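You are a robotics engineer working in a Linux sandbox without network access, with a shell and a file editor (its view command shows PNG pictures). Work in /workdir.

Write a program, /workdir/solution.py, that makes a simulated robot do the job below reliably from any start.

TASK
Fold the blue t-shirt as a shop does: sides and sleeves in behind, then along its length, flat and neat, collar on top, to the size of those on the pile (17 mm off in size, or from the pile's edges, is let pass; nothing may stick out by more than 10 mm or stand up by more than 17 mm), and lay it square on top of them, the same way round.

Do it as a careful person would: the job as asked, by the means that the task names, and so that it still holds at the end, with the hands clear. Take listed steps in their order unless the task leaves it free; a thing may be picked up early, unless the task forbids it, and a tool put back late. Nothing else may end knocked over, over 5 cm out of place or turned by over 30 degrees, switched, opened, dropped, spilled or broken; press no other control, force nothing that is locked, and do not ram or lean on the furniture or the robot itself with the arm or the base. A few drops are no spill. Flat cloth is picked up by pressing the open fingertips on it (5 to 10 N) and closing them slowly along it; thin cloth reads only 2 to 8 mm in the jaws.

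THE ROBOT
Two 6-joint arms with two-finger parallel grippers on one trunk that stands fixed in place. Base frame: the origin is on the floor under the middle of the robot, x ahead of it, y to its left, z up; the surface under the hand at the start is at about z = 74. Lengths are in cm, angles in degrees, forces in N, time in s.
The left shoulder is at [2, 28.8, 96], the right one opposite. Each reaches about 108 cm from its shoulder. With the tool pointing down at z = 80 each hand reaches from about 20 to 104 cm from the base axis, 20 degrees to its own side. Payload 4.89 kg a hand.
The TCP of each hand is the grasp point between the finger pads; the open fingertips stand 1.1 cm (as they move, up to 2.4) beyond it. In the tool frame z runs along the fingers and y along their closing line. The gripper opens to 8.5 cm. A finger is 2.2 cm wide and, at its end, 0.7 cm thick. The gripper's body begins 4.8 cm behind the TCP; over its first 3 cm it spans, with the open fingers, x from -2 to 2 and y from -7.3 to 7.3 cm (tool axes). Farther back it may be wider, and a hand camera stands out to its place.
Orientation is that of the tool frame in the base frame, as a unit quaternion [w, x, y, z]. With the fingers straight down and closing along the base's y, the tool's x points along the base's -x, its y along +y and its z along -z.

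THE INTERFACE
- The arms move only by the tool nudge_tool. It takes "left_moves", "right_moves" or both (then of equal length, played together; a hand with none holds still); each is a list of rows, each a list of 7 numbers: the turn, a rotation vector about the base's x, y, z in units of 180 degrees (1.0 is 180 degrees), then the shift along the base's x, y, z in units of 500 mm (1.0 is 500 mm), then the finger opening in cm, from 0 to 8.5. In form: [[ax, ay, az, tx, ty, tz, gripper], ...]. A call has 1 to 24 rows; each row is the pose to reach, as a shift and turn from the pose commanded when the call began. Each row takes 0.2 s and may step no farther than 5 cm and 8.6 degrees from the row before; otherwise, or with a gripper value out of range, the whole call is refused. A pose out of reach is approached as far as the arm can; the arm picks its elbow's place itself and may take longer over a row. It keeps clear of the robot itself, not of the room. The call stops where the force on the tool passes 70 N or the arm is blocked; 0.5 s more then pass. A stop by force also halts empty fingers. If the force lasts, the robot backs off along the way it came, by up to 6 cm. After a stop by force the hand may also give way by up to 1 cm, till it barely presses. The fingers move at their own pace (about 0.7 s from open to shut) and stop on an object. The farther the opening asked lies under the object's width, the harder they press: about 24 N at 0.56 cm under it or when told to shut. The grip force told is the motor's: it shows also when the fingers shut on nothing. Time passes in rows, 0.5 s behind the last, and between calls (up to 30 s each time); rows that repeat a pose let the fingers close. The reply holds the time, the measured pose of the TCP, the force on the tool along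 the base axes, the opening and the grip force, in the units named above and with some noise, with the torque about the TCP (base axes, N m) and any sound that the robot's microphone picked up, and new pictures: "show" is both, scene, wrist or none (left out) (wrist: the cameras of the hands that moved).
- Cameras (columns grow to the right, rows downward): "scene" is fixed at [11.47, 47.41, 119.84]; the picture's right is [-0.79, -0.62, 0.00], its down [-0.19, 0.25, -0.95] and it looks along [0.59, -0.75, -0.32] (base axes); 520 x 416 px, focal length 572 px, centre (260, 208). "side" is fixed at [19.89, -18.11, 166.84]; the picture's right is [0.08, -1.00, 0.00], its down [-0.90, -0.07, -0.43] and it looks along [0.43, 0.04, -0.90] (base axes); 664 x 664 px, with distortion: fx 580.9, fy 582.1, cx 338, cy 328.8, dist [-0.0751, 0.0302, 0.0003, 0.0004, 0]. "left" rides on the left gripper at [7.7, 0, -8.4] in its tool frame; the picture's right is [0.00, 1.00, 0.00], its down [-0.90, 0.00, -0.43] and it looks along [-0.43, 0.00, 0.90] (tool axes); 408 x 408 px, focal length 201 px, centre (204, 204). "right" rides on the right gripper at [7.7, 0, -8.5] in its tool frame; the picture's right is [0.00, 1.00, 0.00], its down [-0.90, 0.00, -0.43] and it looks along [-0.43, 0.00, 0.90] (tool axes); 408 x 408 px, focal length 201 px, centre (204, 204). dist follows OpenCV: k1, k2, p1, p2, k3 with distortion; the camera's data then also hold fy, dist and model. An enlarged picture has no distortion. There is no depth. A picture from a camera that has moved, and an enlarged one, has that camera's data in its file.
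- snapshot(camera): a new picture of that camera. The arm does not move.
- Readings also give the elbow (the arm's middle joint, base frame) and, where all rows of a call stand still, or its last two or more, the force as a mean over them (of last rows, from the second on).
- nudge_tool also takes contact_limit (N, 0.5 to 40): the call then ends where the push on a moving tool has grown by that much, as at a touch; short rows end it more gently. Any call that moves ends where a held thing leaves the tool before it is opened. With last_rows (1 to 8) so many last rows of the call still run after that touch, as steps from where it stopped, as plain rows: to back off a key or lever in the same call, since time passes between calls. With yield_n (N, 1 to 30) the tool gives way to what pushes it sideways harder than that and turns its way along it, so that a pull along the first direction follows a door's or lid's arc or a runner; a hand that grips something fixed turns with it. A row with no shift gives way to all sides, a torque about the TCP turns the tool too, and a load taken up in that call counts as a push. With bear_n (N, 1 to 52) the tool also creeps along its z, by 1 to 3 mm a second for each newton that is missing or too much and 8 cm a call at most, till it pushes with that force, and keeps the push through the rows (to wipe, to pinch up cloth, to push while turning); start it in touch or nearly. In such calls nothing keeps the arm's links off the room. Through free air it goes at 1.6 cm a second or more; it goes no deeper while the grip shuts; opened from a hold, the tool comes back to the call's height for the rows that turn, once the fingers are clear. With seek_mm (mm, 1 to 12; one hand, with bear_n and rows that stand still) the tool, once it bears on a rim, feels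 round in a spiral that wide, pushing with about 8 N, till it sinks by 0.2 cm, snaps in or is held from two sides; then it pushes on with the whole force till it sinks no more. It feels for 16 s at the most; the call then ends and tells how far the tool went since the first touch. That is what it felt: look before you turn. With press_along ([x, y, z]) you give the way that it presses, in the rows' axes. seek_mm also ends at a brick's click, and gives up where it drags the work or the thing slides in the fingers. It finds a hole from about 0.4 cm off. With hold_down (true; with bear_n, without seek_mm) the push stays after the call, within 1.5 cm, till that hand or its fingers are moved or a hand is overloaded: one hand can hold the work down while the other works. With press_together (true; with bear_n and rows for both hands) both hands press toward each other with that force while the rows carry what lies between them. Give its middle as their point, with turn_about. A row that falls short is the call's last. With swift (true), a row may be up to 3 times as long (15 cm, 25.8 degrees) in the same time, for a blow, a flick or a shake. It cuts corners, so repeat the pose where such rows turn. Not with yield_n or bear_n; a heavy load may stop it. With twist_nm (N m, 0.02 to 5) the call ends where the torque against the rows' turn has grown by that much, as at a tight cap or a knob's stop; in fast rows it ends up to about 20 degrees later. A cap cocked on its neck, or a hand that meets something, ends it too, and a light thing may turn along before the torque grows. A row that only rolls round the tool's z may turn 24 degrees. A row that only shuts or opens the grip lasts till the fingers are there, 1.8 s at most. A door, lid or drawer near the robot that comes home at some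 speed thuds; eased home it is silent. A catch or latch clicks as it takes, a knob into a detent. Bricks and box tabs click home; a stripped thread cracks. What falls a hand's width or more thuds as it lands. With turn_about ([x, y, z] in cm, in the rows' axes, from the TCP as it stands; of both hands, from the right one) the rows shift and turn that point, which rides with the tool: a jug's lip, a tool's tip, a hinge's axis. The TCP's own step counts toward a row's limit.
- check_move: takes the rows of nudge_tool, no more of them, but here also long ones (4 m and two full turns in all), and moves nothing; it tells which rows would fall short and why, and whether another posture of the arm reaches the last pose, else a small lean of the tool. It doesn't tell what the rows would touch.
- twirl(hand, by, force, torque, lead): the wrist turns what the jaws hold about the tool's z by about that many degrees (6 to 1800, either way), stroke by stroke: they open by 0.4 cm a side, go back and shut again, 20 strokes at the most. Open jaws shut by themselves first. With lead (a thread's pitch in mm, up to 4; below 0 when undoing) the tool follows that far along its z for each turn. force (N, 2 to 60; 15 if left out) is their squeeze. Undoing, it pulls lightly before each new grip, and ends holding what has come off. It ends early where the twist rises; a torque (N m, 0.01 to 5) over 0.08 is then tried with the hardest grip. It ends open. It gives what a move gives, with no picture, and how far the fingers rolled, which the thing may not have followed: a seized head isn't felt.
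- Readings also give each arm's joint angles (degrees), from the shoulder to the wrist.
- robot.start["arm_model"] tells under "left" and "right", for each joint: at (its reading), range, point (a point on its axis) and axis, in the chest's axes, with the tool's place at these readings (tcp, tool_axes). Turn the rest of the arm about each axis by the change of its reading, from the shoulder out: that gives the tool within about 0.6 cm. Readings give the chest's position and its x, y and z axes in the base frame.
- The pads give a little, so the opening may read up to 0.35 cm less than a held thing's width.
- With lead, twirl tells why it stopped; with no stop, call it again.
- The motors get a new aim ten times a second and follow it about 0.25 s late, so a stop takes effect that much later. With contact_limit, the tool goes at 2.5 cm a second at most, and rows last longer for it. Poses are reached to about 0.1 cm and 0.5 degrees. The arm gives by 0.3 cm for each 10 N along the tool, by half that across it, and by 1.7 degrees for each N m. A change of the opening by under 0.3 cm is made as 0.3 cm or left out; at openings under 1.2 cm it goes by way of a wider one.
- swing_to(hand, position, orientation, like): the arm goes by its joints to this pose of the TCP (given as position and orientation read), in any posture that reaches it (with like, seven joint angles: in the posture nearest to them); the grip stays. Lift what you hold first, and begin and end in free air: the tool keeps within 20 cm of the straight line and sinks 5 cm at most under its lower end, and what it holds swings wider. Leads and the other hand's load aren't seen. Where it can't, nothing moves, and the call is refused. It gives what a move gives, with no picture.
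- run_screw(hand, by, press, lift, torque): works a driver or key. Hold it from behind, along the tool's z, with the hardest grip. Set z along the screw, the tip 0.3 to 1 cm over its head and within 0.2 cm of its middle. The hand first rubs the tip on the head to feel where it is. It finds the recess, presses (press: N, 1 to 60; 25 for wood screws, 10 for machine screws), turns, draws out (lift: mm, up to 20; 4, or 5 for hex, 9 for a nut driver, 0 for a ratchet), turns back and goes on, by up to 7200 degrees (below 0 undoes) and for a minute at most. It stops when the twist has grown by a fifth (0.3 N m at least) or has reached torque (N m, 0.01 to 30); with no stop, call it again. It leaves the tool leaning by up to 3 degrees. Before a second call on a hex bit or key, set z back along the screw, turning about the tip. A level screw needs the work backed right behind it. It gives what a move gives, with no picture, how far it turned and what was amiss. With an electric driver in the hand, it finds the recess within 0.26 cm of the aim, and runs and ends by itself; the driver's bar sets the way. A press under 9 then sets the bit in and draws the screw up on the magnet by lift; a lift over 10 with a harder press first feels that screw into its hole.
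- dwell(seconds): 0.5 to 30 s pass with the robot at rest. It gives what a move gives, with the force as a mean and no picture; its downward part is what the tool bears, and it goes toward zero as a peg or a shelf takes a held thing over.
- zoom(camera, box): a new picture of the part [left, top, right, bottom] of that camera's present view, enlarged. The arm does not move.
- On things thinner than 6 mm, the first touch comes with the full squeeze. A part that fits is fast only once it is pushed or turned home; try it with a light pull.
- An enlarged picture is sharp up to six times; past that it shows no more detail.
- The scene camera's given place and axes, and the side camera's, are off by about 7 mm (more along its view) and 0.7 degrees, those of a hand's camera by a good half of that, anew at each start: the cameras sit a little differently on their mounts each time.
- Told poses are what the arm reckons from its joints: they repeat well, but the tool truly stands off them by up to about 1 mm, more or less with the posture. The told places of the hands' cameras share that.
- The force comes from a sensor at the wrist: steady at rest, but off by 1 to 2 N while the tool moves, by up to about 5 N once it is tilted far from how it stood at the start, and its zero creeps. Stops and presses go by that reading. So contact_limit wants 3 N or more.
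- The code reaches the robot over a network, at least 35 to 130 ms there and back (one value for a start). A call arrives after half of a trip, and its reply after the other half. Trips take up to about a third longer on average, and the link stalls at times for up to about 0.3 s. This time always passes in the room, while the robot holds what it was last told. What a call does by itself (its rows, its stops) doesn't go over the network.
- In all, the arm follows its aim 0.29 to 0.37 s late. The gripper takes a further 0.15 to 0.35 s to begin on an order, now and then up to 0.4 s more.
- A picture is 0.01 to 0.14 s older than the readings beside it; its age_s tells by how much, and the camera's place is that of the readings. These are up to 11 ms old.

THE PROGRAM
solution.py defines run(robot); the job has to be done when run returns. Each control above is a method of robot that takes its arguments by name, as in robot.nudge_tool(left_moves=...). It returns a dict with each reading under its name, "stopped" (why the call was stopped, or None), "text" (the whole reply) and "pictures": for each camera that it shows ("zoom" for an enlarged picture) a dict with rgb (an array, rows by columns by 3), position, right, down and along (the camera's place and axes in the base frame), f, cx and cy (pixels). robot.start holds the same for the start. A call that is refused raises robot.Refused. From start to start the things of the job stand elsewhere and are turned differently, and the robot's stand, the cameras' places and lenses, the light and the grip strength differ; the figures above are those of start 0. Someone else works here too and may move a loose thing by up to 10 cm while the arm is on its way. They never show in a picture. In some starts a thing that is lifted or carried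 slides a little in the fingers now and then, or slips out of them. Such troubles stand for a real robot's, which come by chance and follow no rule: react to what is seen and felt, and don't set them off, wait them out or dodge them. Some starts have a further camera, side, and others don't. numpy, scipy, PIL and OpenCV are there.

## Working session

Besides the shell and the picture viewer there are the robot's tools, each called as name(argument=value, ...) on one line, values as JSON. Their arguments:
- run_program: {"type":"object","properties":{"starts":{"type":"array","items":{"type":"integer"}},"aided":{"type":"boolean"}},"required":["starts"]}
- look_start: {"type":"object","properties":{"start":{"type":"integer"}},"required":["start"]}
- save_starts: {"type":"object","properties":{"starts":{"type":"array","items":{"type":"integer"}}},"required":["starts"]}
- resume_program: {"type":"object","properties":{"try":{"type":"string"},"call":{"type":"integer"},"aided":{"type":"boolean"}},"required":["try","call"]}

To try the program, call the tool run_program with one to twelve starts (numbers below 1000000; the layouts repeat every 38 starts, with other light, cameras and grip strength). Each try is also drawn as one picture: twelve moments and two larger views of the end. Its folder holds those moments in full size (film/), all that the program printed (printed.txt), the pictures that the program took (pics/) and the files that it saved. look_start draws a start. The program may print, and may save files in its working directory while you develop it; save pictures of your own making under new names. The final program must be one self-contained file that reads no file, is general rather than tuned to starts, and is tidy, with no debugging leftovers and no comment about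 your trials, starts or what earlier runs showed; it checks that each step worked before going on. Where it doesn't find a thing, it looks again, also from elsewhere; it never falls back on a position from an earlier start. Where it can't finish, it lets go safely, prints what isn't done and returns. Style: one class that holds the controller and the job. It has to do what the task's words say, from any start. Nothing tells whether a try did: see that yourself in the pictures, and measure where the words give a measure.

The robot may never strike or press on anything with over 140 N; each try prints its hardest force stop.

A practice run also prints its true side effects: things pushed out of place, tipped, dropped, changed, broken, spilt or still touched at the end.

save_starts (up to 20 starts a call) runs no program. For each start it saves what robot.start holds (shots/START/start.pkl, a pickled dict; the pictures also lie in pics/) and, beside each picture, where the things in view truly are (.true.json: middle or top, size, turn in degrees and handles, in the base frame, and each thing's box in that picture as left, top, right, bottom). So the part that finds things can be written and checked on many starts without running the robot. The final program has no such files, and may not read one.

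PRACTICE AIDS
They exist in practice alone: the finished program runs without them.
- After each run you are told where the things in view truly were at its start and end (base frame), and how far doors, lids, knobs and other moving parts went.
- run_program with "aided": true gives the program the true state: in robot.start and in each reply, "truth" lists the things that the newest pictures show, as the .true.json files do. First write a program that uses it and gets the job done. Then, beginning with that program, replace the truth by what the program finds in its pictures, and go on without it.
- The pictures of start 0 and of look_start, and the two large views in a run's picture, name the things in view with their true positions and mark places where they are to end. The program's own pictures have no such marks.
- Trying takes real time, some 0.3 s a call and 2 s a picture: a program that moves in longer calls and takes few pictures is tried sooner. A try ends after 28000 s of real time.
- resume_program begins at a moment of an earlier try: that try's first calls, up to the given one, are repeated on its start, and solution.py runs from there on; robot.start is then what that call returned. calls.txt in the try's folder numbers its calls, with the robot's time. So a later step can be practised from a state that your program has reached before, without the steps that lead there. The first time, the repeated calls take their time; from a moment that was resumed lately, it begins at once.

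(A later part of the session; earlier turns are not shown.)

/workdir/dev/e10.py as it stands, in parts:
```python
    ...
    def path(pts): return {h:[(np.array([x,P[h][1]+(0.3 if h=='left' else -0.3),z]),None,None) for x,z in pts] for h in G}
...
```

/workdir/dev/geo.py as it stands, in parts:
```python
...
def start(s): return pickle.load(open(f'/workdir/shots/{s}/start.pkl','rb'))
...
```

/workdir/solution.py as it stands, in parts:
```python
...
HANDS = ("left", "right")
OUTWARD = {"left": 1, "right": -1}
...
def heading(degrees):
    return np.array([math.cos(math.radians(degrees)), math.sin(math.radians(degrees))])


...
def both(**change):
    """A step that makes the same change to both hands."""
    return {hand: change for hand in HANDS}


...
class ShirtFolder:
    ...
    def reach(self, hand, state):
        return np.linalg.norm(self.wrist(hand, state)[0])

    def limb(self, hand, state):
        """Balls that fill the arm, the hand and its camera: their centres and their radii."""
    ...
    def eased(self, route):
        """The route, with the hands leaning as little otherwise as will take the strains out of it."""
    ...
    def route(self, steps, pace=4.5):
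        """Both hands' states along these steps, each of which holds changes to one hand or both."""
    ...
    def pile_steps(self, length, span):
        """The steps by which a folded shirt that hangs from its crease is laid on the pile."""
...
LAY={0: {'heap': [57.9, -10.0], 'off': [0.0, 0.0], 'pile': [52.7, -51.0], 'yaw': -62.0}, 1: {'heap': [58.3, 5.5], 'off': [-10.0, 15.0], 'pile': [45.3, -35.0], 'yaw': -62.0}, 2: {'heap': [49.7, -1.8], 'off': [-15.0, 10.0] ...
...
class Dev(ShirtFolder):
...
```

run_program(starts=[152,161,170,155,182,184,154,189,171,167,169,179], aided=true)

```text
start 152: the program ran to its end; ended at 589 s after 230 calls; force stops 0; side effects: none; picture: runs/026_start152/film.png
truly, at the start (base frame, cm): blue t-shirt middle [57.9, -10.0, 76.6], its own corners (two of the hem, then the upper outer ends) [[59.6, -10.8, 74.1], [56.6, -4.8, 74.1], [54.7, -1.1, 74.5], [64.0, -17.8, 74.1]], the middle of its top edge [58.6, 1.5, 74.1], 24% lying open; folded yellow t-shirt middle [52.7, -51.0, 77.1], turned -62.0 degrees; folded grey t-shirt middle [53.4, -50.6, 75.0], turned -64.0 degrees; worn drive wheel middle [45.5, 25.0, 74.8], turned -90.0 degrees; scrap tray middle [62.5, 29.0, 75.1], turned -94.0 degrees; new drive wheel middle [49.5, 32.0, 74.8], turned -90.0 degrees
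truly, at the end (base frame, cm): blue t-shirt middle [47.7, -51.0, 79.3], its own corners (two of the hem, then the upper outer ends) [[51.4, -45.1, 78.7], [57.4, -52.3, 78.5], [50.0, -54.1, 78.9], [53.6, -49.2, 79.6]], the middle of its top edge [58.4, -45.3, 78.3], 29% lying open; folded yellow t-shirt middle [49.0, -50.4, 77.1], turned -60.0 degrees; folded grey t-shirt middle [50.7, -49.7, 75.0], turned -60.0 degrees; worn drive wheel middle [45.5, 25.0, 74.8], turned -90.0 degrees; new drive wheel middle [49.5, 32.0, 74.8], turned -90.0 degrees; scrap tray middle [62.5, 29.0, 75.1], turned -94.0 degrees
The shirt lies folded on the pile.

start 161: the program ran to its end; ended at 507 s after 191 calls; force stops 0; side effects: none; picture: runs/026_start161/film.png
truly, at the start (base frame, cm): blue t-shirt middle [78.4, -12.8, 76.6], its own corners (two of the hem, then the upper outer ends) [[80.0, -13.8, 74.1], [77.8, -7.5, 74.1], [76.3, -3.5, 74.5], [83.5, -21.3, 74.1]], the middle of its top edge [80.5, -1.5, 74.1], 24% lying open; folded yellow t-shirt middle [74.0, -38.9, 77.1], turned -73.0 degrees; folded grey t-shirt middle [74.9, -37.8, 75.0], turned -75.0 degrees; worn drive wheel middle [60.5, 30.0, 74.8], turned -90.0 degrees; new drive wheel middle [64.5, 37.0, 74.8], turned -90.0 degrees
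truly, at the end (base frame, cm): blue t-shirt middle [72.6, -39.5, 79.3], its own corners (two of the hem, then the upper outer ends) [[77.4, -32.4, 79.0], [80.9, -42.1, 78.6], [79.7, -37.4, 80.0], [76.1, -40.2, 78.9]], the middle of its top edge [83.9, -36.6, 78.3], 30% lying open; folded yellow t-shirt middle [74.0, -38.9, 77.1], turned -73.0 degrees; folded grey t-shirt middle [74.9, -37.8, 75.0], turned -75.0 degrees; worn drive wheel middle [60.5, 30.0, 74.8], turned -90.0 degrees
The shirt lies folded on the pile.

start 170: the program ran to its end; ended at 490 s after 205 calls; force stops 8, the hardest at 70 N; side effects: none; picture: runs/026_start170/film.png
truly, at the start (base frame, cm): blue t-shirt middle [73.0, 2.4, 76.6], its own corners (two of the hem, then the upper outer ends) [[74.6, 1.4, 74.1], [72.3, 7.7, 74.1], [70.8, 11.6, 74.5], [78.2, -6.0, 74.1]], the middle of its top edge [75.0, 13.7, 74.1], 24% lying open; worn drive wheel middle [55.5, 35.0, 74.8], turned -90.0 degrees; new drive wheel middle [59.5, 42.0, 74.8], turned -90.0 degrees; scrap tray middle [72.5, 39.0, 75.1], turned -94.0 degrees; folded yellow t-shirt middle [69.1, -28.7, 77.1], turned -119.0 degrees; folded grey t-shirt middle [70.0, -28.3, 75.0], turned -121.0 degrees
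truly, at the end (base frame, cm): blue t-shirt middle [72.9, 8.4, 74.5], its own corners (two of the hem, then the upper outer ends) [[55.1, 29.3, 74.2], [48.3, -1.2, 75.1], [77.0, -16.3, 74.1], [85.6, 28.5, 75.7]], the middle of its top edge [83.1, 3.2, 74.9], 88% lying open; scrap tray middle [72.5, 39.0, 75.1], turned -94.0 degrees; extruder leaflet middle [92.9, 55.0, 87.3], turned -90.0 degrees; folded yellow t-shirt middle [70.1, -27.6, 77.1], turned -149.0 degrees; folded grey t-shirt middle [69.6, -26.9, 75.0], turned -125.0 degrees; new drive wheel middle [59.5, 42.0, 74.8], turned -90.0 degrees; worn drive wheel middle [55.5, 35.0, 74.8], turned -90.0 degrees
The shirt lies folded on the pile.

start 155: the program ran to its end; ended at 560 s after 224 calls; force stops 2, the hardest at 70 N; side effects: none; picture: runs/026_start155/film.png
truly, at the start (base frame, cm): blue t-shirt middle [51.6, -2.3, 76.6], its own corners (two of the hem, then the upper outer ends) [[53.2, -3.3, 74.1], [51.0, 3.0, 74.1], [49.5, 6.9, 74.5], [56.7, -10.8, 74.1]], the middle of its top edge [53.7, 9.0, 74.1], 24% lying open; scrap tray middle [52.5, 44.0, 75.1], turned -94.0 degrees; folded yellow t-shirt middle [60.1, -28.1, 77.1], turned -75.0 degrees; folded grey t-shirt middle [61.1, -26.8, 75.0], turned -78.0 degrees; extruder leaflet middle [72.9, 60.0, 87.3], turned -90.0 degrees; worn drive wheel middle [35.5, 40.0, 74.8], turned -90.0 degrees; new drive wheel middle [39.5, 47.0, 74.8], turned -90.0 degrees
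truly, at the end (base frame, cm): blue t-shirt middle [55.9, -27.0, 79.4], its own corners (two of the hem, then the upper outer ends) [[63.4, -18.7, 78.5], [62.6, -29.5, 78.7], [58.8, -21.1, 79.9], [58.7, -32.6, 79.1]], the middle of its top edge [68.6, -24.9, 78.3], 27% lying open; folded yellow t-shirt middle [57.5, -27.2, 77.1], turned -78.0 degrees; folded grey t-shirt middle [59.3, -26.0, 75.0], turned -79.0 degrees
The shirt lies folded on the pile.

start 182: the program ran to its end; ended at 594 s after 237 calls; force stops 1, the hardest at 70 N; side effects: none; picture: runs/026_start182/film.png
truly, at the start (base frame, cm): blue t-shirt middle [57.7, -11.0, 76.6], its own corners (two of the hem, then the upper outer ends) [[59.5, -11.5, 74.1], [55.6, -6.1, 74.1], [53.0, -2.8, 74.5], [65.0, -17.6, 74.1]], the middle of its top edge [56.4, 0.4, 74.1], 24% lying open; folded yellow t-shirt middle [55.1, -45.8, 77.1], turned -121.0 degrees; folded grey t-shirt middle [55.9, -45.6, 75.0], turned -124.0 degrees; scrap tray middle [52.5, 34.0, 75.1], turned -94.0 degrees; worn drive wheel middle [35.5, 30.0, 74.8], turned -90.0 degrees; new drive wheel middle [39.5, 37.0, 74.8], turned -90.0 degrees; extruder leaflet middle [72.9, 50.0, 87.3], turned -90.0 degrees
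truly, at the end (base frame, cm): blue t-shirt middle [49.7, -0.4, 74.4], its own corners (two of the hem, then the upper outer ends) [[68.8, 14.9, 76.4], [70.3, -14.5, 75.6], [41.6, -14.2, 74.6], [37.9, 22.3, 74.7]], the middle of its top edge [30.0, -1.5, 74.3], 94% lying open; scrap tray middle [52.5, 34.0, 75.1], turned -94.0 degrees; folded yellow t-shirt middle [55.6, -44.0, 77.1], turned -129.0 degrees; extruder leaflet middle [72.9, 50.0, 87.3], turned -90.0 degrees; folded grey t-shirt middle [55.7, -44.7, 75.0], turned -124.0 degrees; new drive wheel middle [39.5, 37.0, 74.8], turned -90.0 degrees; worn drive wheel middle [35.5, 30.0, 74.8], turned -90.0 degrees
The shirt lies folded on the pile.

start 184: the program ran to its end; ended at 556 s after 239 calls; force stops 3, the hardest at 70 N; side effects: none; picture: runs/026_start184/film.png
truly, at the start (base frame, cm): blue t-shirt middle [48.9, -23.3, 76.6], its own corners (two of the hem, then the upper outer ends) [[50.8, -23.7, 74.1], [46.6, -18.5, 74.1], [44.0, -15.2, 74.5], [56.5, -29.6, 74.1]], the middle of its top edge [47.3, -11.9, 74.1], 24% lying open; folded yellow t-shirt middle [46.4, -48.9, 77.1], turned -89.0 degrees; folded grey t-shirt middle [47.4, -48.5, 75.0], turned -92.0 degrees; scrap tray middle [47.5, 24.0, 75.1], turned -94.0 degrees; worn drive wheel middle [30.5, 20.0, 74.8], turned -90.0 degrees
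truly, at the end (base frame, cm): blue t-shirt middle [43.2, -47.4, 79.4], its own corners (two of the hem, then the upper outer ends) [[51.9, -42.4, 78.3], [48.8, -52.1, 79.3], [47.1, -43.0, 80.4], [44.8, -53.3, 79.6]], the middle of its top edge [56.1, -47.3, 78.3], 28% lying open; folded yellow t-shirt middle [44.5, -47.3, 77.1], turned -93.0 degrees; folded grey t-shirt middle [45.9, -47.6, 75.0], turned -96.0 degrees; scrap tray middle [47.5, 24.0, 75.1], turned -94.0 degrees; worn drive wheel middle [30.5, 20.0, 74.8], turned -90.0 degrees; new drive wheel middle [34.5, 27.0, 74.8], turned -90.0 degrees
The shirt lies folded on the pile.

start 154: the program ran to its end; ended at 463 s after 230 calls; force stops 0; side effects: none; picture: runs/026_start154/film.png
truly, at the start (base frame, cm): blue t-shirt middle [49.7, -1.7, 76.6], its own corners (two of the hem, then the upper outer ends) [[51.6, -1.6, 74.1], [46.1, 2.2, 74.1], [42.6, 4.5, 74.5], [58.8, -5.6, 74.1]], the middle of its top edge [44.8, 8.7, 74.1], 24% lying open; folded yellow t-shirt middle [54.2, -45.6, 77.1], turned -88.0 degrees; folded grey t-shirt middle [55.2, -45.1, 75.0], turned -91.0 degrees; scrap tray middle [47.5, 39.0, 75.1], turned -94.0 degrees; worn drive wheel middle [30.5, 35.0, 74.8], turned -90.0 degrees; new drive wheel middle [34.5, 42.0, 74.8], turned -90.0 degrees; extruder leaflet middle [67.8, 55.0, 87.3], turned -90.0 degrees
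truly, at the end (base frame, cm): blue t-shirt middle [52.9, -46.3, 79.2], its own corners (two of the hem, then the upper outer ends) [[59.7, -41.4, 78.7], [60.7, -51.7, 78.8], [59.6, -43.3, 79.3], [56.4, -48.7, 78.6]], the middle of its top edge [65.4, -43.8, 78.3], 31% lying open; folded yellow t-shirt middle [54.2, -45.6, 77.1], turned -88.0 degrees; folded grey t-shirt middle [55.2, -45.1, 75.0], turned -91.0 degrees
The shirt lies folded on the pile.

start 189: the program ran to its end; ended at 433 s after 225 calls; force stops 0; side effects: none; picture: runs/026_start189/film.png
truly, at the start (base frame, cm): blue t-shirt middle [76.6, 6.8, 76.6], its own corners (two of the hem, then the upper outer ends) [[78.0, 5.6, 74.1], [76.9, 12.2, 74.1], [76.2, 16.3, 74.5], [80.0, -2.4, 74.1]], the middle of its top edge [80.8, 17.5, 74.1], 24% lying open; worn drive wheel middle [60.5, 40.0, 74.8], turned -90.0 degrees; new drive wheel middle [64.5, 47.0, 74.8], turned -90.0 degrees; scrap tray middle [77.5, 44.0, 75.1], turned -94.0 degrees; folded yellow t-shirt middle [69.5, -39.7, 77.1], turned -74.0 degrees; folded grey t-shirt middle [70.4, -38.5, 75.0], turned -77.0 degrees
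truly, at the end (base frame, cm): blue t-shirt middle [69.1, -40.7, 79.5], its own corners (two of the hem, then the upper outer ends) [[74.5, -31.7, 78.5], [80.0, -46.8, 78.3], [74.9, -35.9, 79.6], [71.8, -41.0, 79.1]], the middle of its top edge [80.4, -38.4, 78.3], 30% lying open; folded yellow t-shirt middle [69.5, -39.7, 77.1], turned -74.0 degrees; folded grey t-shirt middle [70.4, -38.5, 75.0], turned -77.0 degrees
The shirt lies folded on the pile.

start 171: the program ran to its end; ended at 563 s after 220 calls; force stops 2, the hardest at 70 N; side effects: none; picture: runs/026_start171/film.png
truly, at the start (base frame, cm): blue t-shirt middle [59.5, 5.4, 76.6], its own corners (two of the hem, then the upper outer ends) [[61.4, 5.4, 74.1], [56.1, 9.5, 74.1], [52.7, 12.0, 74.5], [68.4, 1.1, 74.1]], the middle of its top edge [55.1, 16.0, 74.1], 24% lying open; worn drive wheel middle [40.5, 40.0, 74.8], turned -90.0 degrees; folded yellow t-shirt middle [44.9, -25.0, 77.1], turned -81.0 degrees; scrap tray middle [57.5, 44.0, 75.1], turned -94.0 degrees; folded grey t-shirt middle [46.0, -23.9, 75.0], turned -83.0 degrees; new drive wheel middle [44.5, 47.0, 74.8], turned -90.0 degrees
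truly, at the end (base frame, cm): blue t-shirt middle [44.3, -25.3, 79.3], its own corners (two of the hem, then the upper outer ends) [[51.8, -17.8, 78.3], [52.3, -27.6, 78.3], [50.0, -24.4, 80.4], [47.7, -29.8, 79.0]], the middle of its top edge [56.0, -22.4, 78.3], 29% lying open; folded yellow t-shirt middle [45.2, -25.2, 77.1], turned -81.0 degrees; folded grey t-shirt middle [46.3, -24.0, 75.0], turned -83.0 degrees
The shirt lies folded on the pile.

start 167: the program ran to its end; ended at 373 s after 244 calls; force stops 0; side effects: kid tee is still touched; picture: runs/026_start167/film.png
truly, at the start (base frame, cm): blue t-shirt middle [46.3, -2.2, 76.6], its own corners (two of the hem, then the upper outer ends) [[47.7, -3.5, 74.1], [46.8, 3.2, 74.1], [46.2, 7.3, 74.5], [49.5, -11.5, 74.1]], the middle of its top edge [50.8, 8.4, 74.1], 24% lying open; scrap tray middle [47.5, 44.0, 75.1], turned -94.0 degrees; folded yellow t-shirt middle [37.2, -33.1, 77.1], turned -69.0 degrees; folded grey t-shirt middle [38.0, -32.2, 75.0], turned -72.0 degrees; worn drive wheel middle [30.5, 40.0, 74.8], turned -90.0 degrees; new drive wheel middle [34.5, 47.0, 74.8], turned -90.0 degrees; extruder leaflet middle [67.9, 60.0, 87.3], turned -90.0 degrees
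truly, at the end (base frame, cm): blue t-shirt middle [35.9, -33.7, 79.6], its own corners (two of the hem, then the upper outer ends) [[41.1, -24.1, 78.9], [43.7, -35.2, 79.4], [38.5, -26.7, 80.6], [39.5, -37.1, 79.9]], the middle of its top edge [47.5, -29.6, 78.3], 29% lying open; folded yellow t-shirt middle [37.2, -33.1, 77.1], turned -69.0 degrees; folded grey t-shirt middle [38.0, -32.2, 75.0], turned -72.0 degrees
Not done: the blue t-shirt was not found.

start 169: the program ran to its end; ended at 392 s after 209 calls; force stops 0; side effects: none; picture: runs/026_start169/film.png
truly, at the start (base frame, cm): blue t-shirt middle [54.4, 1.3, 76.6], its own corners (two of the hem, then the upper outer ends) [[56.3, 1.5, 74.1], [50.9, 5.3, 74.1], [47.4, 7.7, 74.5], [63.5, -2.7, 74.1]], the middle of its top edge [49.7, 11.8, 74.1], 24% lying open; folded yellow t-shirt middle [45.5, -46.1, 77.1], turned -104.0 degrees; folded grey t-shirt middle [46.4, -46.1, 75.0], turned -107.0 degrees; scrap tray middle [52.5, 39.0, 75.1], turned -94.0 degrees; worn drive wheel middle [35.5, 35.0, 74.8], turned -90.0 degrees; extruder leaflet middle [72.9, 55.0, 87.3], turned -90.0 degrees; new drive wheel middle [39.5, 42.0, 74.8], turned -90.0 degrees
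truly, at the end (base frame, cm): blue t-shirt middle [43.6, -45.7, 79.4], its own corners (two of the hem, then the upper outer ends) [[53.1, -42.4, 78.3], [48.8, -53.6, 78.9], [51.3, -43.4, 80.0], [44.3, -44.8, 78.7]], the middle of its top edge [55.6, -47.1, 78.3], 28% lying open; folded yellow t-shirt middle [45.4, -46.1, 77.1], turned -104.0 degrees; folded grey t-shirt middle [46.4, -46.1, 75.0], turned -107.0 degrees
The shirt lies folded on the pile.

start 179: the program ran to its end; ended at 605 s after 226 calls; force stops 2, the hardest at 70 N; side effects: none; picture: runs/026_start179/film.png
truly, at the start (base frame, cm): blue t-shirt middle [66.2, -15.7, 76.6], its own corners (two of the hem, then the upper outer ends) [[67.9, -16.5, 74.1], [65.2, -10.4, 74.1], [63.4, -6.6, 74.5], [72.0, -23.7, 74.1]], the middle of its top edge [67.5, -4.2, 74.1], 23% lying open; scrap tray middle [72.5, 29.0, 75.1], turned -94.0 degrees; worn drive wheel middle [55.5, 25.0, 74.8], turned -90.0 degrees; new drive wheel middle [59.5, 32.0, 74.8], turned -90.0 degrees; folded yellow t-shirt middle [67.7, -53.6, 77.1], turned -58.0 degrees; extruder leaflet middle [92.9, 45.0, 87.3], turned -90.0 degrees; folded grey t-shirt middle [68.2, -53.1, 75.0], turned -61.0 degrees
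truly, at the end (base frame, cm): blue t-shirt middle [64.4, -52.5, 79.4], its own corners (two of the hem, then the upper outer ends) [[69.5, -44.5, 78.9], [72.1, -52.2, 78.4], [70.0, -49.1, 79.9], [66.9, -52.8, 80.0]], the middle of its top edge [76.0, -50.2, 78.3], 30% lying open; folded yellow t-shirt middle [64.8, -52.2, 77.1], turned -70.0 degrees; folded grey t-shirt middle [66.4, -52.7, 75.0], turned -61.0 degrees; worn drive wheel middle [55.5, 25.0, 74.8], turned -90.0 degrees; new drive wheel middle [59.5, 32.0, 74.8], turned -90.0 degrees
The shirt lies folded on the pile.
```

```bash
cd /workdir; for s in 152 161 170 155 182 184 154 189 171 167 169 179; do echo == $s; grep -h -e "> pile" -e "> laid" -e "> ATT" -e "> package" runs/026_start$s/log.txt | cut -c5-120 | awk '/^laid/{l=$0;next} /^ATT/{if(l)print l; l=""} {print}' | tr -d '[],' ; done
```

```text
== 152
pile 0.01 -0.47 2.0 22.42 18.75 78.18 0.16 -0.07 -0.12 0.42
package True 52.92 0.57 179.0 22.25 17.77
laid -0.27 u 0.48 0.75 v 0.99 -0.02 -4.5 True
ATTEMPT 1.0 None 289.6
package True 53.32 0.2 178.0 21.85 18.26
laid -0.62 u 0.36 0.51 v -0.1 0.29 1.0 True
ATTEMPT 2.0 None 588.5
== 161
pile -0.24 -0.0 1.5 22.54 18.64 78.22 0.04 0.13 -0.07 0.58
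ATTEMPT 1.0 the sides and sleeves are not folded in neatly 182.3
package True 59.2 1.49 182.0 22.23 18.25
laid -0.59 u 0.71 -0.24 v 0.47 0.39 0.5 True
ATTEMPT 2.0 None 507.3
== 170
pile -0.06 0.06 0.0 22.46 19.3 78.23 -0.3 0.06 -0.04 -0.08
package True 60.01 11.41 176.5 22.26 17.98
laid -0.48 u -0.05 0.82 v 0.34 0.5 -0.5 True
ATTEMPT 1.0 None 287.0
ATTEMPT 2.0 the shirt could not be spread flat 489.4
== 155
pile -0.15 -0.29 1.5 22.41 18.78 78.22 0.38 0.61 -0.58 1.14
package True 43.49 10.86 182.0 21.63 16.77
laid -0.58 u -0.0 0.31 v -0.32 0.72 1.5 True
ATTEMPT 1.0 None 278.6
package True 44.41 9.3 185.0 21.62 16.64
laid -0.08 u 0.37 0.82 v -1.22 0.27 1.0 True
ATTEMPT 2.0 None 560.3
== 182
pile -0.27 -0.3 2.0 22.43 19.0 78.57 -0.26 0.37 0.33 1.03
package True 42.01 -1.1 182.0 20.65 17.7
laid -0.24 u 0.02 -0.66 v 1.06 0.18 1.0 True
ATTEMPT 1.0 None 261.1
ATTEMPT 2.0 the shirt could not be spread flat 594.4
== 184
pile -0.28 -0.15 2.0 22.81 18.78 78.17 -0.05 -0.13 0.06 0.36
package True 38.87 -5.97 184.5 21.81 17.64
laid -0.2 u 0.34 0.96 v 0.06 -0.09 -3.5 True
ATTEMPT 1.0 None 252.3
package True 38.17 -5.14 179.5 21.88 17.57
laid -0.49 u 0.03 0.81 v 0.02 -0.11 -2.5 True
ATTEMPT 2.0 None 555.8
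== 154
pile -0.13 -0.66 3.5 23.14 19.69 78.15 -0.02 -0.17 -0.48 -0.26
package True 37.63 -1.97 184.5 22.03 18.03
laid -0.38 u 0.7 0.42 v -0.21 0.03 1.0 True
ATTEMPT 1.0 None 283.6
ATTEMPT 2.0 the shirt could not be spread flat 462.6
== 189
pile -0.24 -0.21 0.5 22.66 18.87 78.19 -0.02 0.24 0.22 0.62
package True 58.67 0.89 179.0 21.66 18.64
laid 1.3 u -0.4 0.11 v 2.26 0.54 0.5 True
ATTEMPT 1.0 the shirt does not lie square on the pile 263.7
ATTEMPT 2.0 the shirt could not be spread flat 433.3
== 171
pile -0.27 -0.13 1.5 22.35 18.63 78.18 0.01 0.1 0.17 0.52
package True 47.21 12.23 184.0 21.68 17.29
laid -0.16 u 0.27 0.44 v -1.14 0.43 1.5 True
ATTEMPT 1.0 None 271.4
package True 47.34 12.7 179.5 21.31 17.75
laid -0.45 u -0.11 0.85 v 0.03 0.09 0.0 True
ATTEMPT 2.0 None 563.0
== 167
pile -0.17 -0.32 2.5 22.63 18.97 78.23 0.07 0.12 -0.03 0.52
package True 38.05 6.02 181.0 21.59 17.59
== 169
pile -0.21 -0.13 2.5 22.78 18.86 78.19 0.73 0.46 -0.92 0.38
package True 41.91 0.89 179.0 22.29 17.8
laid -0.76 u 0.54 -0.29 v 0.5 0.03 4.5 True
ATTEMPT 1.0 None 222.6
ATTEMPT 2.0 the shirt could not be spread flat 392.4
== 179
pile -0.22 -0.31 1.5 22.38 18.67 78.27 -0.09 0.56 0.15 1.41
package True 58.89 -0.45 183.5 21.74 17.51
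laid -0.59 u 0.64 0.21 v 0.6 0.3 2.5 True
ATTEMPT 1.0 None 298.7
package True 58.86 -1.49 183.5 21.08 17.52
laid -0.75 u -0.33 0.33 v 0.35 0.4 -0.5 True
ATTEMPT 2.0 None 604.9
```

```bash
cd /workdir && show(){ grep -v "^    ! \['stops so far[^']*'\]$" runs/026_start$1/log.txt | grep -v "^    [TY]" | grep -A$3 -m1 "$2" | cut -c1-${W:-190}; }; echo 167; show 167 "> package" 24 | tail -19; echo 154; show 154 "ATTEMPT 1" 12;  echo 170; show 170 "ATTEMPT 1" 26
```

```text
167
[97] nudg follow<pinch t=237 |l [46.7, 13.1, 77.6] F1 w3.67 g0 |r [47.6, -0.5, 77.6] F2 w3.84 g0
[98] nudg pinch<lay_on_pile t=240 |l [46.8, 13.1, 77.3] F7 w0.79 g16 |r [47.6, -0.4, 77.5] F7 w0.68 g28
[99] nudg follow<glide t=246 |l [45.7, -21.9, 103.4] F4 w0.65 g12 |r [51.4, -35.0, 103.5] F2 w0.68 g28
[100] nudg follow<glide t=249 |l [26.3, -30.3, 82.0] F4 w0.72 g13 |r [32.5, -43.6, 81.9] F5 w0.65 g28
[101] nudg follow<let_go t=251 |l [26.1, -30.3, 81.8] F1 w3.0 g0 |r [32.4, -43.6, 81.7] F2 w3.04 g0
[102] nudg follow<glide t=252 |l [25.3, -30.6, 82.5] F1 w3.0 g0 |r [30.8, -44.2, 83.2] F1 w3.04 g0
    ! ['left hand out of reach, approached as far as the arm can: row 1 (row 1: the arm would meet the other arm; short by 1.1 cm and 2.0 degrees)']
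[103] nudg follow<travel t=253 |l [25.3, -30.6, 82.5] F1 w3.0 g0 |r [30.8, -44.3, 85.2] F1 w3.04 g0
    ! ['left hand out of reach, approached as far as the arm can: row 1 (row 1: the arm would meet the other arm; short by 2.5 cm and 0.0 degrees)']
[104] nudg follow<travel t=254 |l [25.3, -30.6, 82.5] F1 w3.0 g0
    ! ['left hand out of reach, approached as far as the arm can: row 1 (row 1: the arm would meet the other arm; short by 3.0 cm and 0.0 degrees)']
[105] nudg follow<travel t=256 |r [30.8, -44.3, 85.3] F1 w8.47 g0
    ! ['right hand out of reach, approached as far as the arm can: row 1 (row 1: the arm would meet the other arm; short by 3.0 cm and 0.0 degrees)']
[106] nudg follow<travel t=257 |l [25.3, -30.6, 82.5] F1 w3.0 g0 |r [30.8, -44.2, 86.3] F1 w8.47 g0
    ! ['left hand out of reach, approached as far as the arm can: row 1 (row 1: the arm would meet the other arm; short by 2.5 cm and 0.0 degrees)']
[107] nudg follow<travel t=258 |l [25.3, -30.6, 82.5] F1 w3.0 g0
    ! ['left hand out of reach, approached as far as the arm can: row 1 (row 1: the arm would meet the other arm; short by 3.0 cm and 0.0 degrees)']
[108] nudg follow<travel t=259 |r [30.8, -44.2, 86.3] F1 w8.47 g0
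    ! ['right hand out of reach, approached as far as the arm can: row 1 (row 1: the arm would meet the other arm; short by 3.0 cm and 0.0 degrees)']
154
  > ATTEMPT 1.0 None 283.6
[111] nudg follow<travel t=285 |r [54.3, -44.1, 117.4] F1 w8.51 g0
[112] snap look<find t=0
[113] nudg follow<travel t=288 |r [62.0, -51.2, 93.3] F1 w3.5 g0
    ! ['the right forearm leant on something, up to 35 N', 'stops so far: 1', 'stopped in row 9 (right hand): the arm was blocked; the commanded pose is now the measured one']
[114] nudg follow<travel t=289 |l [45.9, 9.0, 110.4] F0 w3.04 g0
    ! ['the right forearm leant on something, up to 7 N', 'stops so far: 1']
[115] nudg follow<travel t=291 |r [61.3, -50.2, 93.4] F1 w3.5 g0
    ! ['the right forearm leant on something, up to 53 N', 'hardest press of base, trunk or arm so far: 44 N', 'stops so far: 2', 'stopped in row 2 (right hand): the arm was blocked (forearm
[116] nudg follow<travel t=293 |l [47.7, 7.3, 109.6] F0 w3.04 g0 |r [62.6, -50.0, 90.7] F1 w3.5 g0
    ! ['the right forearm leant on something, up to 69 N', 'hardest press of base, trunk or arm so far: 44 N', 'stops so far: 3', 'stopped in row 3 (right hand): the arm was blocked; the com
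[117] nudg follow<travel t=294 |l [43.6, 11.3, 111.6] F1 w3.04 g0
    ! ['hardest press of base, trunk or arm so far: 44 N', 'stops so far: 3']
170
  > ATTEMPT 1.0 None 287.0
[114] nudg follow<travel t=288 |r [69.1, -29.2, 117.4] F1 w8.51 g0
[115] snap look<find t=0
[116] nudg follow<travel t=291 |r [74.5, -40.4, 86.3] F1 w3.53 g0
[117] nudg follow<pinch t=292 |r [74.5, -40.4, 80.4] F1 w3.76 g0
    ! ['stops so far: 1, the hardest at 70 N', 'stopped in row 2 (right hand): the force on the tool passed its limit at 70 N (the readings are from after the stop); the commanded pose is no
[118] nudg follow<let_go t=294 |l [50.0, 5.0, 108.4] F1 w3.96 g0 |r [74.5, -40.4, 80.5] F2 w4.81 g0
[119] nudg follow<glide t=295 |l [50.0, 5.0, 117.4] F1 w3.96 g0 |r [74.5, -40.3, 89.3] F0 w4.81 g0
[120] nudg follow<travel t=298 |l [50.0, 5.0, 108.4] F1 w3.96 g0 |r [69.9, -29.3, 117.4] F0 w8.51 g0
[121] snap look<find t=0
[122] nudg follow<travel t=300 |r [74.2, -40.3, 86.3] F1 w3.56 g0
[123] nudg follow<pinch t=301 |r [74.3, -40.4, 80.4] F2 w3.76 g0
    ! ['stops so far: 2, the hardest at 70 N', 'stopped in row 2 (right hand): the force on the tool passed its limit at 70 N (the readings are from after the stop); the commanded pose is no
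[124] nudg follow<let_go t=303 |l [50.0, 5.0, 108.4] F1 w4.97 g0 |r [74.2, -40.4, 80.6] F4 w4.45 g0
[125] nudg follow<glide t=304 |l [50.0, 5.0, 117.4] F1 w4.97 g0 |r [74.4, -40.4, 89.3] F0 w4.72 g0
[126] nudg follow<travel t=306 |l [50.0, 5.0, 108.5] F0 w4.97 g0 |r [70.0, -29.3, 117.4] F0 w8.51 g0
[127] snap look<find t=0
[128] nudg follow<travel t=309 |r [74.2, -40.7, 86.3] F1 w3.47 g0
[129] nudg follow<pinch t=310 |r [74.3, -40.6, 80.7] F6 w3.56 g1
    ! ['stops so far: 3, the hardest at 70 N', 'stopped in row 2 (right hand): the force on the tool passed its limit at 70 N (the readings are from after the stop); the commanded pose is no
[130] nudg follow<let_go t=313 |l [50.0, 5.0, 108.4] F1 w5.96 g0 |r [74.2, -40.7, 80.8] F1 w4.61 g0
[131] nudg follow<glide t=314 |l [50.0, 5.0, 117.4] F1 w5.96 g0 |r [74.2, -40.6, 89.6] F1 w4.61 g0
[132] nudg follow<travel t=317 |l [50.0, 5.0, 108.4] F2 w5.96 g0 |r [70.1, -29.8, 117.4] F0 w8.51 g0
[133] snap look<find t=0
[134] nudg follow<travel t=319 |r [73.6, -40.5, 86.2] F1 w3.47 g0
[135] nudg follow<pinch t=320 |r [73.9, -40.6, 80.6] F6 w3.6 g1
    ! ['stops so far: 4, the hardest at 70 N', 'stopped in row 2 (right hand): the force on the tool passed its limit at 70 N (the readings are from after the stop); the commanded pose is no
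```

```bash
cd /workdir && show(){ grep -v "^    ! \['stops so far[^']*'\]$" runs/026_start$1/log.txt | grep -v "^    [TY]" | grep -A$3 -m1 "$2" | cut -c1-${W:-150}; }; grep -e "> side" runs/026_start{161,189}/log.txt | cut -c15-; show 161 "> side" 22; for s in 152 161 170 155 182 184 171 179; do echo -n "$s: "; grep -e "> relay" -e ATT runs/026_start$s/log.txt | awk '{printf "%s ", ($2=="relay")? $3"/"$6 : "|"}' | sed 's/\.0//g'; echo; done
```

```text
161/log.txt:  > side False [6.14, 8.16, 8.51, 8.63, 8.79] [20.74, 22.98, 23.62, 30.37, 27.75]
161/log.txt:  > side True [7.87, 8.8, 9.07, 9.15, 8.99] [22.34, 23.19, 23.47, 27.53, 24.14]
161/log.txt:  > side True [9.89, 9.72, 9.29, 8.9, 9.4] [16.65, 17.55, 17.46, 17.39, 17.9]
189/log.txt:  > side True [7.78, 8.37, 8.53, 8.39, 8.21] [22.75, 23.75, 24.2, 27.51, 27.98]
189/log.txt:  > side True [9.52, 9.52, 9.48, 9.17, 9.28] [17.39, 17.51, 17.47, 17.15, 17.04]
  > side False [6.14, 8.16, 8.51, 8.63, 8.79] [20.74, 22.98, 23.62, 30.37, 27.75]
  > ATTEMPT 1.0 the sides and sleeves are not folded in neatly 182.3
[76] nudg follow<travel t=184 |l [50.0, 36.4, 108.4] F1 w1.96 g0 |r [67.0, 6.1, 117.3] F1 w8.51 g0
[77] snap look<find t=0
[78] nudg follow<travel t=188 |l [57.2, 21.7, 85.8] F1 w3.56 g0 |r [48.8, -6.0, 85.9] F1 w3.47 g0
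[79] nudg follow<pinch t=190 |l [57.3, 21.6, 77.0] F1 w3.56 g0 |r [48.8, -6.0, 76.8] F1 w3.47 g0
[80] nudg pinch<relay t=197 |l [57.4, 21.6, 76.6] F7 w0.52 g5 |r [49.0, -5.9, 76.8] F7 w0.2 g37
[81] nudg follow<glide t=199 |l [64.7, 21.4, 100.2] F1 w0.36 g38 |r [56.3, -6.3, 100.1] F0 w0.2 g38
[82] nudg follow<glide t=201 |l [65.5, 23.4, 100.4] F0 w0.36 g38 |r [55.9, -8.2, 100.5] F1 w0.2 g38
[83] nudg follow<glide t=205 |l [87.4, 21.1, 117.4] F2 w0.36 g38 |r [55.9, 20.9, 117.3] F0 w0.2 g38
[84] nudg follow<glide t=210 |l [86.9, -20.3, 77.4] F3 w0.36 g38 |r [56.1, -21.0, 77.8] F1 w0.2 g38
[85] nudg follow<let_go t=211 |l [87.0, -20.3, 77.5] F2 w1.96 g0 |r [56.1, -21.0, 77.7] F1 w2.0 g0
[86] nudg follow<glide t=214 |l [86.9, -22.7, 86.3] F2 w1.96 g0 |r [56.1, -23.6, 86.8] F1 w2.0 g0
  > relay 38.0 180.0 28.85 -90.0
[87] nudg follow<travel t=218 |l [59.2, 16.0, 103.1] F1 w1.96 g0 |r [56.1, -23.6, 87.4] F1 w2.0 g0
[88] nudg follow<travel t=221 |l [50.0, 28.9, 108.5] F1 w1.96 g0 |r [70.6, -1.1, 117.5] F1 w8.51 g0
[89] snap look<find t=0
[90] nudg follow<travel t=226 |l [70.7, 18.4, 96.1] F1 w2.88 g0 |r [50.0, -32.9, 108.4] F1 w8.51 g0
[91] nudg follow<travel t=230 |l [87.8, 9.7, 85.9] F1 w3.4 g0 |r [65.1, 12.6, 85.8] F1 w3.56 g0
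[92] nudg follow<pinch t=232 |l [87.8, 9.7, 76.8] F1 w3.4 g0 |r [65.1, 12.6, 76.9] F1 w3.56 g0
[93] nudg pinch<relay t=234 |l [87.8, 9.6, 76.6] F8 w0.36 g38 |r [65.1, 12.7, 76.8] F7 w0.23 g38
[94] nudg follow<glide t=237 |l [85.2, 2.4, 100.0] F1 w0.32 g38 |r [62.5, 5.1, 100.0] F1 w0.23 g37
[95] nudg follow<glide t=239 |l [86.3, 2.2, 100.4] F3 w0.32 g38 |r [61.3, 5.3, 100.6] F2 w0.23 g38
152: 38/90 42/0 40/0 42/0 | 38/90 42/0 42/90 40/0 42/0 | 
161: 38/90 42/0 40/0 42/0 | 38/-90 42/0 42/-90 42/0 40/0 42/0 | 
170: 38/90 42/0 40/0 42/0 | 38/-90 42/0 40/0 | 
155: 38/90 42/0 40/0 42/0 | 38/90 42/0 40/0 42/0 | 
182: 38/90 42/0 40/0 42/0 | 38/90 42/None 38/90 42/0 42/90 42/0 42/0 42/90 40/0 42/0 | 
184: 38/90 42/0 40/0 42/0 | 38/90 38/90 42/0 40/0 42/0 | 
171: 38/90 42/0 40/0 42/0 | 38/90 42/0 40/0 42/0 | 
179: 38/90 42/0 40/0 42/0 | 38/-90 42/0 40/0 42/0 | 
```

```bash
cd /workdir && python - <<'E'
import re,glob,numpy as np
for run in ('025','026'):
  A={1:[],-1:[]}
  for d in sorted(glob.glob(f'runs/{run}_start*')):
    T=open(d+'/log.txt').read(); s=1
    for m in re.finditer(r"> side (\w+) (\[.*?\]) (\[.*?\])",T):
        e,w=np.array(eval(m[2])),np.array(eval(m[3])); side=1 if w[1]>20 else -1
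        if run=='026' and side==-1: print(d[-3:],e.round(1),w.round(1))
        A[side].append(np.r_[e,w])
  for s in A: print(run,s,np.mean(A[s],0).round(1),np.std(A[s],0).round(1))
E
N=2 C=8 python dev/fin.py 026 190 152 161 170 155 182 184 154 189 171 169 179
```

```text
025 1 [ 9.6  9.9  9.9 10.4 10.4 23.4 24.  24.5 29.9 27.7] [2.1 2.1 2.2 4.1 3.7 0.6 0.6 0.6 1.1 1.1]
025 -1 [ 9.1  9.   8.8  8.4  8.2 16.5 17.1 17.4 17.4 17.9] [0.6 0.6 0.5 0.7 0.9 0.8 0.7 0.7 0.6 0.6]
152 [9.3 9.4 8.9 8.9 8.9] [17.  17.  16.5 16.  15.6]
152 [8.8 9.3 9.1 8.9 9.3] [17.  17.7 17.2 16.9 17.2]
154 [9.9 9.2 8.9 8.6 8.6] [16.9 16.9 16.9 16.9 17.5]
155 [8.6 8.6 8.6 8.4 8.2] [16.  16.2 16.2 15.8 15.4]
155 [9.5 9.2 8.7 8.7 8.4] [16.  16.1 15.6 15.6 15.2]
161 [9.9 9.7 9.3 8.9 9.4] [16.6 17.6 17.5 17.4 17.9]
167 [9.2 8.7 8.5 8.3 8.2] [16.7 16.4 16.4 16.3 15.9]
169 [9.5 9.4 8.8 8.8 9. ] [16.7 16.6 16.2 16.  16.5]
170 [9.7 9.9 9.5 9.5 9.4] [15.5 17.  16.7 16.6 16.6]
171 [8.8 8.6 8.4 8.  8.1] [15.9 16.1 16.1 15.7 16. ]
171 [8.6 8.4 7.9 7.5 7.6] [16.5 16.6 16.4 16.2 16.2]
179 [9.6 9.4 9.5 9.1 9.2] [15.7 16.4 16.9 16.7 16.7]
179 [9.5 9.5 9.5 9.2 9.4] [16.1 16.4 16.8 16.7 17. ]
182 [8.8 8.8 8.4 8.4 8.4] [16.6 16.9 16.6 16.7 16.6]
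184 [9.  8.4 8.4 8.1 8.4] [16.3 16.  16.3 16.2 16.8]
184 [8.9 9.2 8.9 8.9 9.1] [16.3 17.1 17.  16.7 16.7]
189 [9.5 9.5 9.5 9.2 9.3] [17.4 17.5 17.5 17.2 17. ]
026 1 [ 8.5  8.9  9.   8.9  8.8 22.9 23.6 24.  29.  27. ] [0.9 0.5 0.3 0.3 0.4 0.9 0.5 0.3 1.8 1. ]
026 -1 [ 9.3  9.1  8.9  8.7  8.8 16.4 16.7 16.6 16.4 16.5] [0.4 0.5 0.5 0.5 0.6 0.5 0.5 0.5 0.5 0.7]
```

View /workdir/out/a.png

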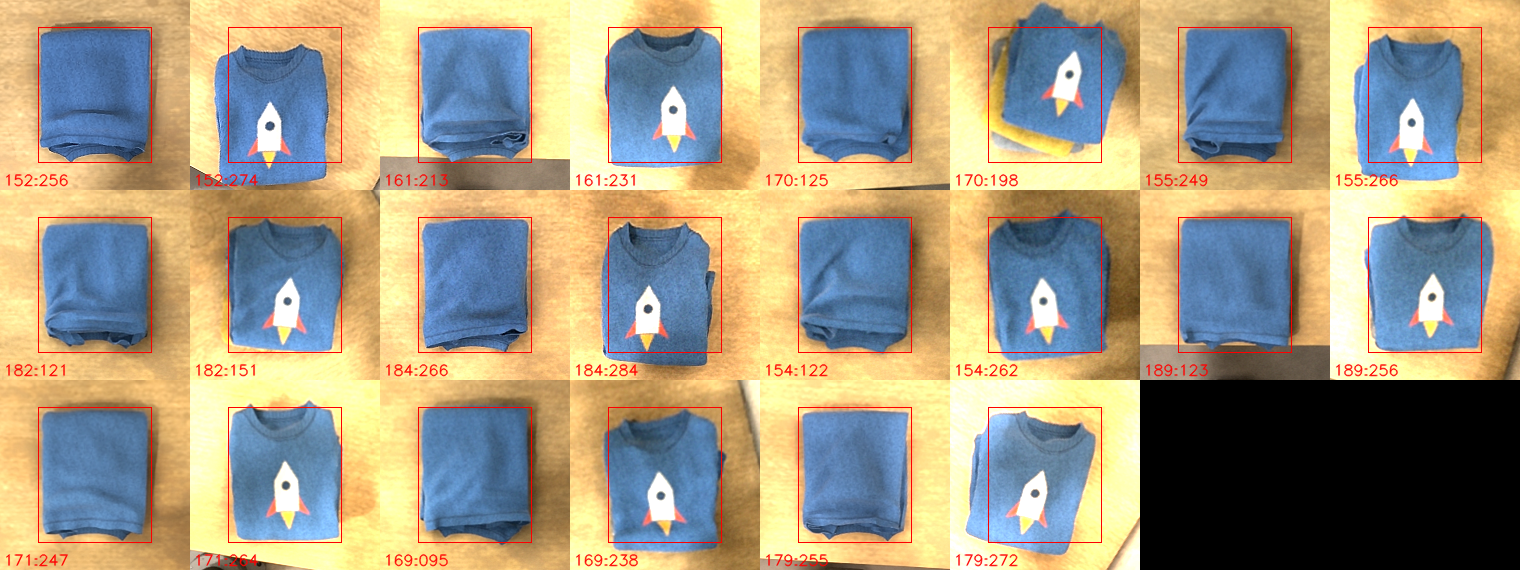

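```bash
cd /workdir && show(){ grep -v "^    ! \['stops so far[^']*'\]$" runs/026_start$1/log.txt | grep -v "^    [TY]" | grep -A$3 -m1 "$2" | cut -c1-${W:-130}; }; show 152 "ATTEMPT 1" 30 | grep -v snap | head -22; show 171 "ATTEMPT 1" 22 | grep -v -e snap -e '!'| head -16;  grep -h "    Y" runs/026_start{152,171,184}/log.txt | cut -c1-100
```

```text
  > ATTEMPT 1.0 None 289.6
[112] nudg follow<travel t=291 |r [53.2, -52.6, 117.4] F1 w8.5 g0
[114] nudg follow<travel t=294 |r [65.2, -54.1, 86.2] F1 w3.51 g0
[115] nudg follow<pinch t=296 |r [65.3, -54.0, 77.3] F3 w3.67 g0
[116] nudg pinch<take_off_pile t=298 |r [65.4, -54.0, 77.1] F8 w2.38 g30
[117] nudg follow<let_go t=300 |l [50.0, 5.0, 108.4] F1 w4.06 g0 |r [65.2, -54.1, 77.0] F3 w3.35 g0
[118] nudg follow<glide t=301 |l [50.0, 5.0, 117.5] F2 w4.06 g0 |r [65.2, -54.0, 86.0] F0 w3.35 g0
[119] nudg follow<travel t=304 |l [50.0, 5.0, 108.5] F1 w4.06 g0 |r [54.1, -52.5, 117.5] F1 w8.5 g0
[121] nudg follow<travel t=306 |r [61.4, -54.3, 90.5] F1 w3.47 g0
[122] nudg follow<pinch t=307 |r [61.3, -54.3, 81.4] F1 w3.47 g0
[123] nudg pinch<take_off_pile t=310 |r [61.4, -54.3, 80.9] F7 w0.31 g44
[124] nudg follow<glide t=313 |r [52.4, -51.4, 123.9] F2 w0.31 g44
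[125] nudg follow<glide t=316 |l [50.0, 21.8, 108.4] F2 w4.06 g0 |r [42.2, -11.2, 124.1] F2 w0.31 g44
[126] nudg follow<glide t=320 |l [50.0, 21.8, 108.5] F1 w4.06 g0 |r [75.1, -7.1, 80.5] F1 w0.31 g44
[127] nudg follow<let_go t=321 |l [50.0, 21.8, 108.4] F1 w5.03 g0 |r [75.1, -7.3, 80.4] F1 w2.03 g0
[128] nudg follow<glide t=323 |l [50.0, 21.8, 117.5] F2 w5.03 g0 |r [75.0, -7.2, 89.4] F1 w2.03 g0
[129] nudg follow<travel t=325 |l [50.0, 21.8, 108.4] F2 w5.03 g0 |r [58.6, -7.3, 117.5] F1 w8.5 g0
[131] nudg follow<travel t=328 |l [45.0, -7.5, 85.9] F1 w3.39 g0 |r [73.7, -10.0, 85.9] F1 w3.47 g0
[132] nudg follow<pinch t=330 |l [44.9, -7.4, 76.9] F1 w3.39 g0 |r [73.7, -10.1, 76.9] F2 w3.47 g0
[133] nudg pinch<relay t=332 |l [44.9, -7.5, 76.8] F7 w0.39 g44 |r [73.7, -10.1, 76.9] F6 w0.43 g44
[134] nudg follow<glide t=334 |l [45.6, -7.8, 100.2] F1 w0.39 g44 |r [74.3, -10.6, 100.1] F1 w0.43 g44
[135] nudg follow<glide t=336 |l [43.6, -7.6, 100.5] F0 w0.39 g44 |r [76.4, -10.6, 100.4] F1 w0.43 g44
  > ATTEMPT 1.0 None 271.4
[110] nudg follow<travel t=273 |l [44.5, 5.0, 108.5] F1 w3.04 g0 |r [45.0, -24.7, 117.5] F0 w8.53 g0
[112] nudg follow<travel t=275 |l [45.3, 5.0, 108.5] F1 w3.04 g0 |r [55.5, -29.6, 86.2] F1 w3.48 g0
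[113] nudg follow<pinch t=277 |r [55.8, -29.6, 80.6] F5 w3.57 g0
[114] nudg follow<let_go t=279 |l [45.3, 5.0, 108.5] F1 w4.03 g0 |r [55.8, -29.6, 80.6] F1 w4.61 g0
[115] nudg follow<glide t=281 |l [45.3, 5.0, 117.4] F1 w4.03 g0 |r [55.9, -29.5, 89.5] F0 w4.61 g0
[116] nudg follow<travel t=283 |l [45.2, 4.9, 108.4] F1 w4.03 g0 |r [45.6, -24.8, 117.4] F0 w8.53 g0
[118] nudg follow<travel t=286 |l [45.6, 5.1, 108.5] F1 w4.03 g0 |r [56.1, -29.1, 86.3] F1 w3.57 g0
[119] nudg follow<pinch t=287 |r [56.0, -29.0, 80.6] F7 w3.36 g2
[120] nudg follow<let_go t=290 |l [45.6, 5.0, 108.5] F1 w5.05 g0 |r [56.0, -29.1, 80.6] F1 w4.35 g0
[121] nudg follow<glide t=291 |l [45.7, 5.0, 117.4] F0 w5.05 g0 |r [56.0, -28.9, 89.6] F1 w4.41 g0
[122] nudg follow<travel t=294 |l [45.6, 5.0, 108.4] F1 w5.05 g0 |r [46.0, -25.1, 117.4] F1 w8.53 g0
[124] nudg follow<travel t=296 |l [45.8, 5.0, 108.6] F1 w5.05 g0 |r [55.0, -29.1, 90.5] F1 w3.48 g0
[125] nudg follow<pinch t=297 |r [55.1, -29.2, 81.4] F1 w3.48 g0
[126] nudg pinch<take_off_pile t=304 |r [55.1, -29.2, 80.8] F7 w0.72 g6
[127] nudg follow<glide t=307 |r [44.5, -25.1, 123.9] F1 w0.67 g4
    Y [([52.7, -51.1, 77.1], -62.0), ([53.4, -50.6, 75.0], -64.0)]
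    Y [([52.7, -51.1, 77.1], -61.0), ([53.4, -50.6, 75.0], -64.0)]
    Y [([49.0, -50.4, 77.1], -60.0), ([50.7, -49.7, 75.0], -60.0)]
    Y [([49.0, -50.4, 77.1], -60.0), ([50.7, -49.7, 75.0], -60.0)]
    Y [([44.9, -25.0, 77.1], -81.0), ([46.0, -23.9, 75.0], -83.0)]
    Y [([44.9, -25.0, 77.1], -81.0), ([46.0, -23.9, 75.0], -83.0)]
    Y [([45.2, -25.2, 77.1], -81.0), ([46.3, -24.0, 75.0], -83.0)]
    Y [([45.2, -25.2, 77.1], -81.0), ([46.3, -24.0, 75.0], -83.0)]
    Y [([46.4, -48.9, 77.1], -89.0), ([47.4, -48.5, 75.0], -92.0)]
    Y [([46.4, -48.9, 77.1], -89.0), ([47.4, -48.5, 75.0], -92.0)]
    Y [([44.5, -47.3, 77.1], -93.0), ([45.9, -47.6, 75.0], -96.0)]
    Y [([44.5, -47.3, 77.1], -93.0), ([45.9, -47.6, 75.0], -96.0)]
```

```bash
cd /workdir && cat > dev/t24.py <<'E'
import sys,os,time; sys.path[:0]=['/workdir','/workdir/dev']; os.chdir('/tmp')
import numpy as np, solution as S
from solution import *
from geo import start
class Rb: start=start(0)
names=['upper','elbow','fore','w1','w2','hand','knuckle','cam']
for n in map(int,sys.argv[1:]):
    L=LAY[n]; f=S.Dev(Rb); ox,oy=L['off']; f.right_wall=oy-75; f.pile_top=78.2; f.pile=(np.array(L['pile']),L['yaw']+90,22.7,18.7)
    f.state={h:np.r_[45,5+7.3*S.OUTWARD[h],104,-90*S.OUTWARD[h],0,0,0] for h in S.HANDS}
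    w=-2*heading(f.pile[1])
    r=f.eased(f.route(f.pile_steps(21.7,14.3)+[both(opening=3),both(by=(*w,1.5)),both(by=(*0.3*w,3.5)),both(by=(0,0,4),lean=0)],3))
    for s in r[-10:]:
        (a,ra),(c,rc)=[f.limb(h,s[h]) for h in HANDS]; M=distance.cdist(a,c)-ra[:,None]-rc; n_=len(ra)//20
        G=M.reshape(20,n_,20,n_).min(axis=(0,2)); o=np.argsort(G.ravel())[:3]
        print(n,s['left'][:6].round(),s['right'][:6].round(),round(f.reach('right',s['right']),1),[(names[k//n_],names[k%n_],round(float(G.ravel()[k]),1)) for k in o])
E
python dev/t24.py 15; cat runs/026_start167/calls.txt | sed -n 100,104p | cut -c1-300
```

```text
15 [ 32. -27.  82. -69.   3.  -1.] [ 37. -41.  82. 111.  -2.   4.] 23.5 [('hand', 'w2', 3.2), ('w2', 'w2', 3.2), ('hand', 'w1', 4.3)]
15 [ 30. -28.  81. -69.   3.  -2.] [ 35. -41.  81. 111.  -6.   5.] 23.5 [('hand', 'w2', 3.2), ('w2', 'w2', 3.3), ('hand', 'w1', 4.7)]
15 [ 28. -29.  80. -69.   4.  -2.] [ 34. -42.  80. 111. -11.   6.] 23.5 [('hand', 'w2', 3.2), ('w2', 'w2', 3.3), ('w2', 'upper', 3.3)]
15 [ 27. -30.  79. -69.  -1.  -3.] [ 32. -43.  79. 111. -15.   5.] 23.5 [('w2', 'upper', 3.2), ('hand', 'w2', 3.2), ('w2', 'w2', 3.3)]
15 [ 27. -30.  79. -69.  -1.  -3.] [ 32. -43.  79. 111. -15.   5.] 23.5 [('w2', 'upper', 3.2), ('hand', 'w2', 3.2), ('w2', 'w2', 3.3)]
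15 [ 25. -30.  81. -69.  -5.  -4.] [ 30. -44.  81. 111. -18.   3.] 23.8 [('hand', 'upper', 3.0), ('hand', 'w2', 3.0), ('w2', 'w2', 3.1)]
15 [ 24. -30.  83. -69.  -5.  -4.] [ 29. -44.  83. 111. -19.   1.] 24.9 [('hand', 'w2', 2.3), ('knuckle', 'upper', 2.3), ('w2', 'w2', 2.5)]
15 [ 24. -30.  84. -69.  -6.  -3.] [ 29. -44.  84. 111. -20.  -0.] 25.9 [('knuckle', 'upper', 1.8), ('hand', 'w2', 1.8), ('w2', 'w2', 1.9)]
15 [ 24. -30.  86. -69.  -8.  -4.] [ 29. -44.  86. 111. -22.  -1.] 28.1 [('knuckle', 'upper', 2.1), ('hand', 'w2', 2.1), ('w2', 'w2', 2.3)]
15 [ 24. -30.  88. -69. -11.  -6.] [ 29. -44.  88. 111. -25.  -2.] 30.3 [('knuckle', 'upper', 2.9), ('hand', 'w2', 2.9), ('w2', 'w2', 3.0)]
100 249.4 s nudge_tool
101 251.1 s nudge_tool
102 252.3 s nudge_tool
103 253.3 s nudge_tool
104 254.2 s nudge_tool
```

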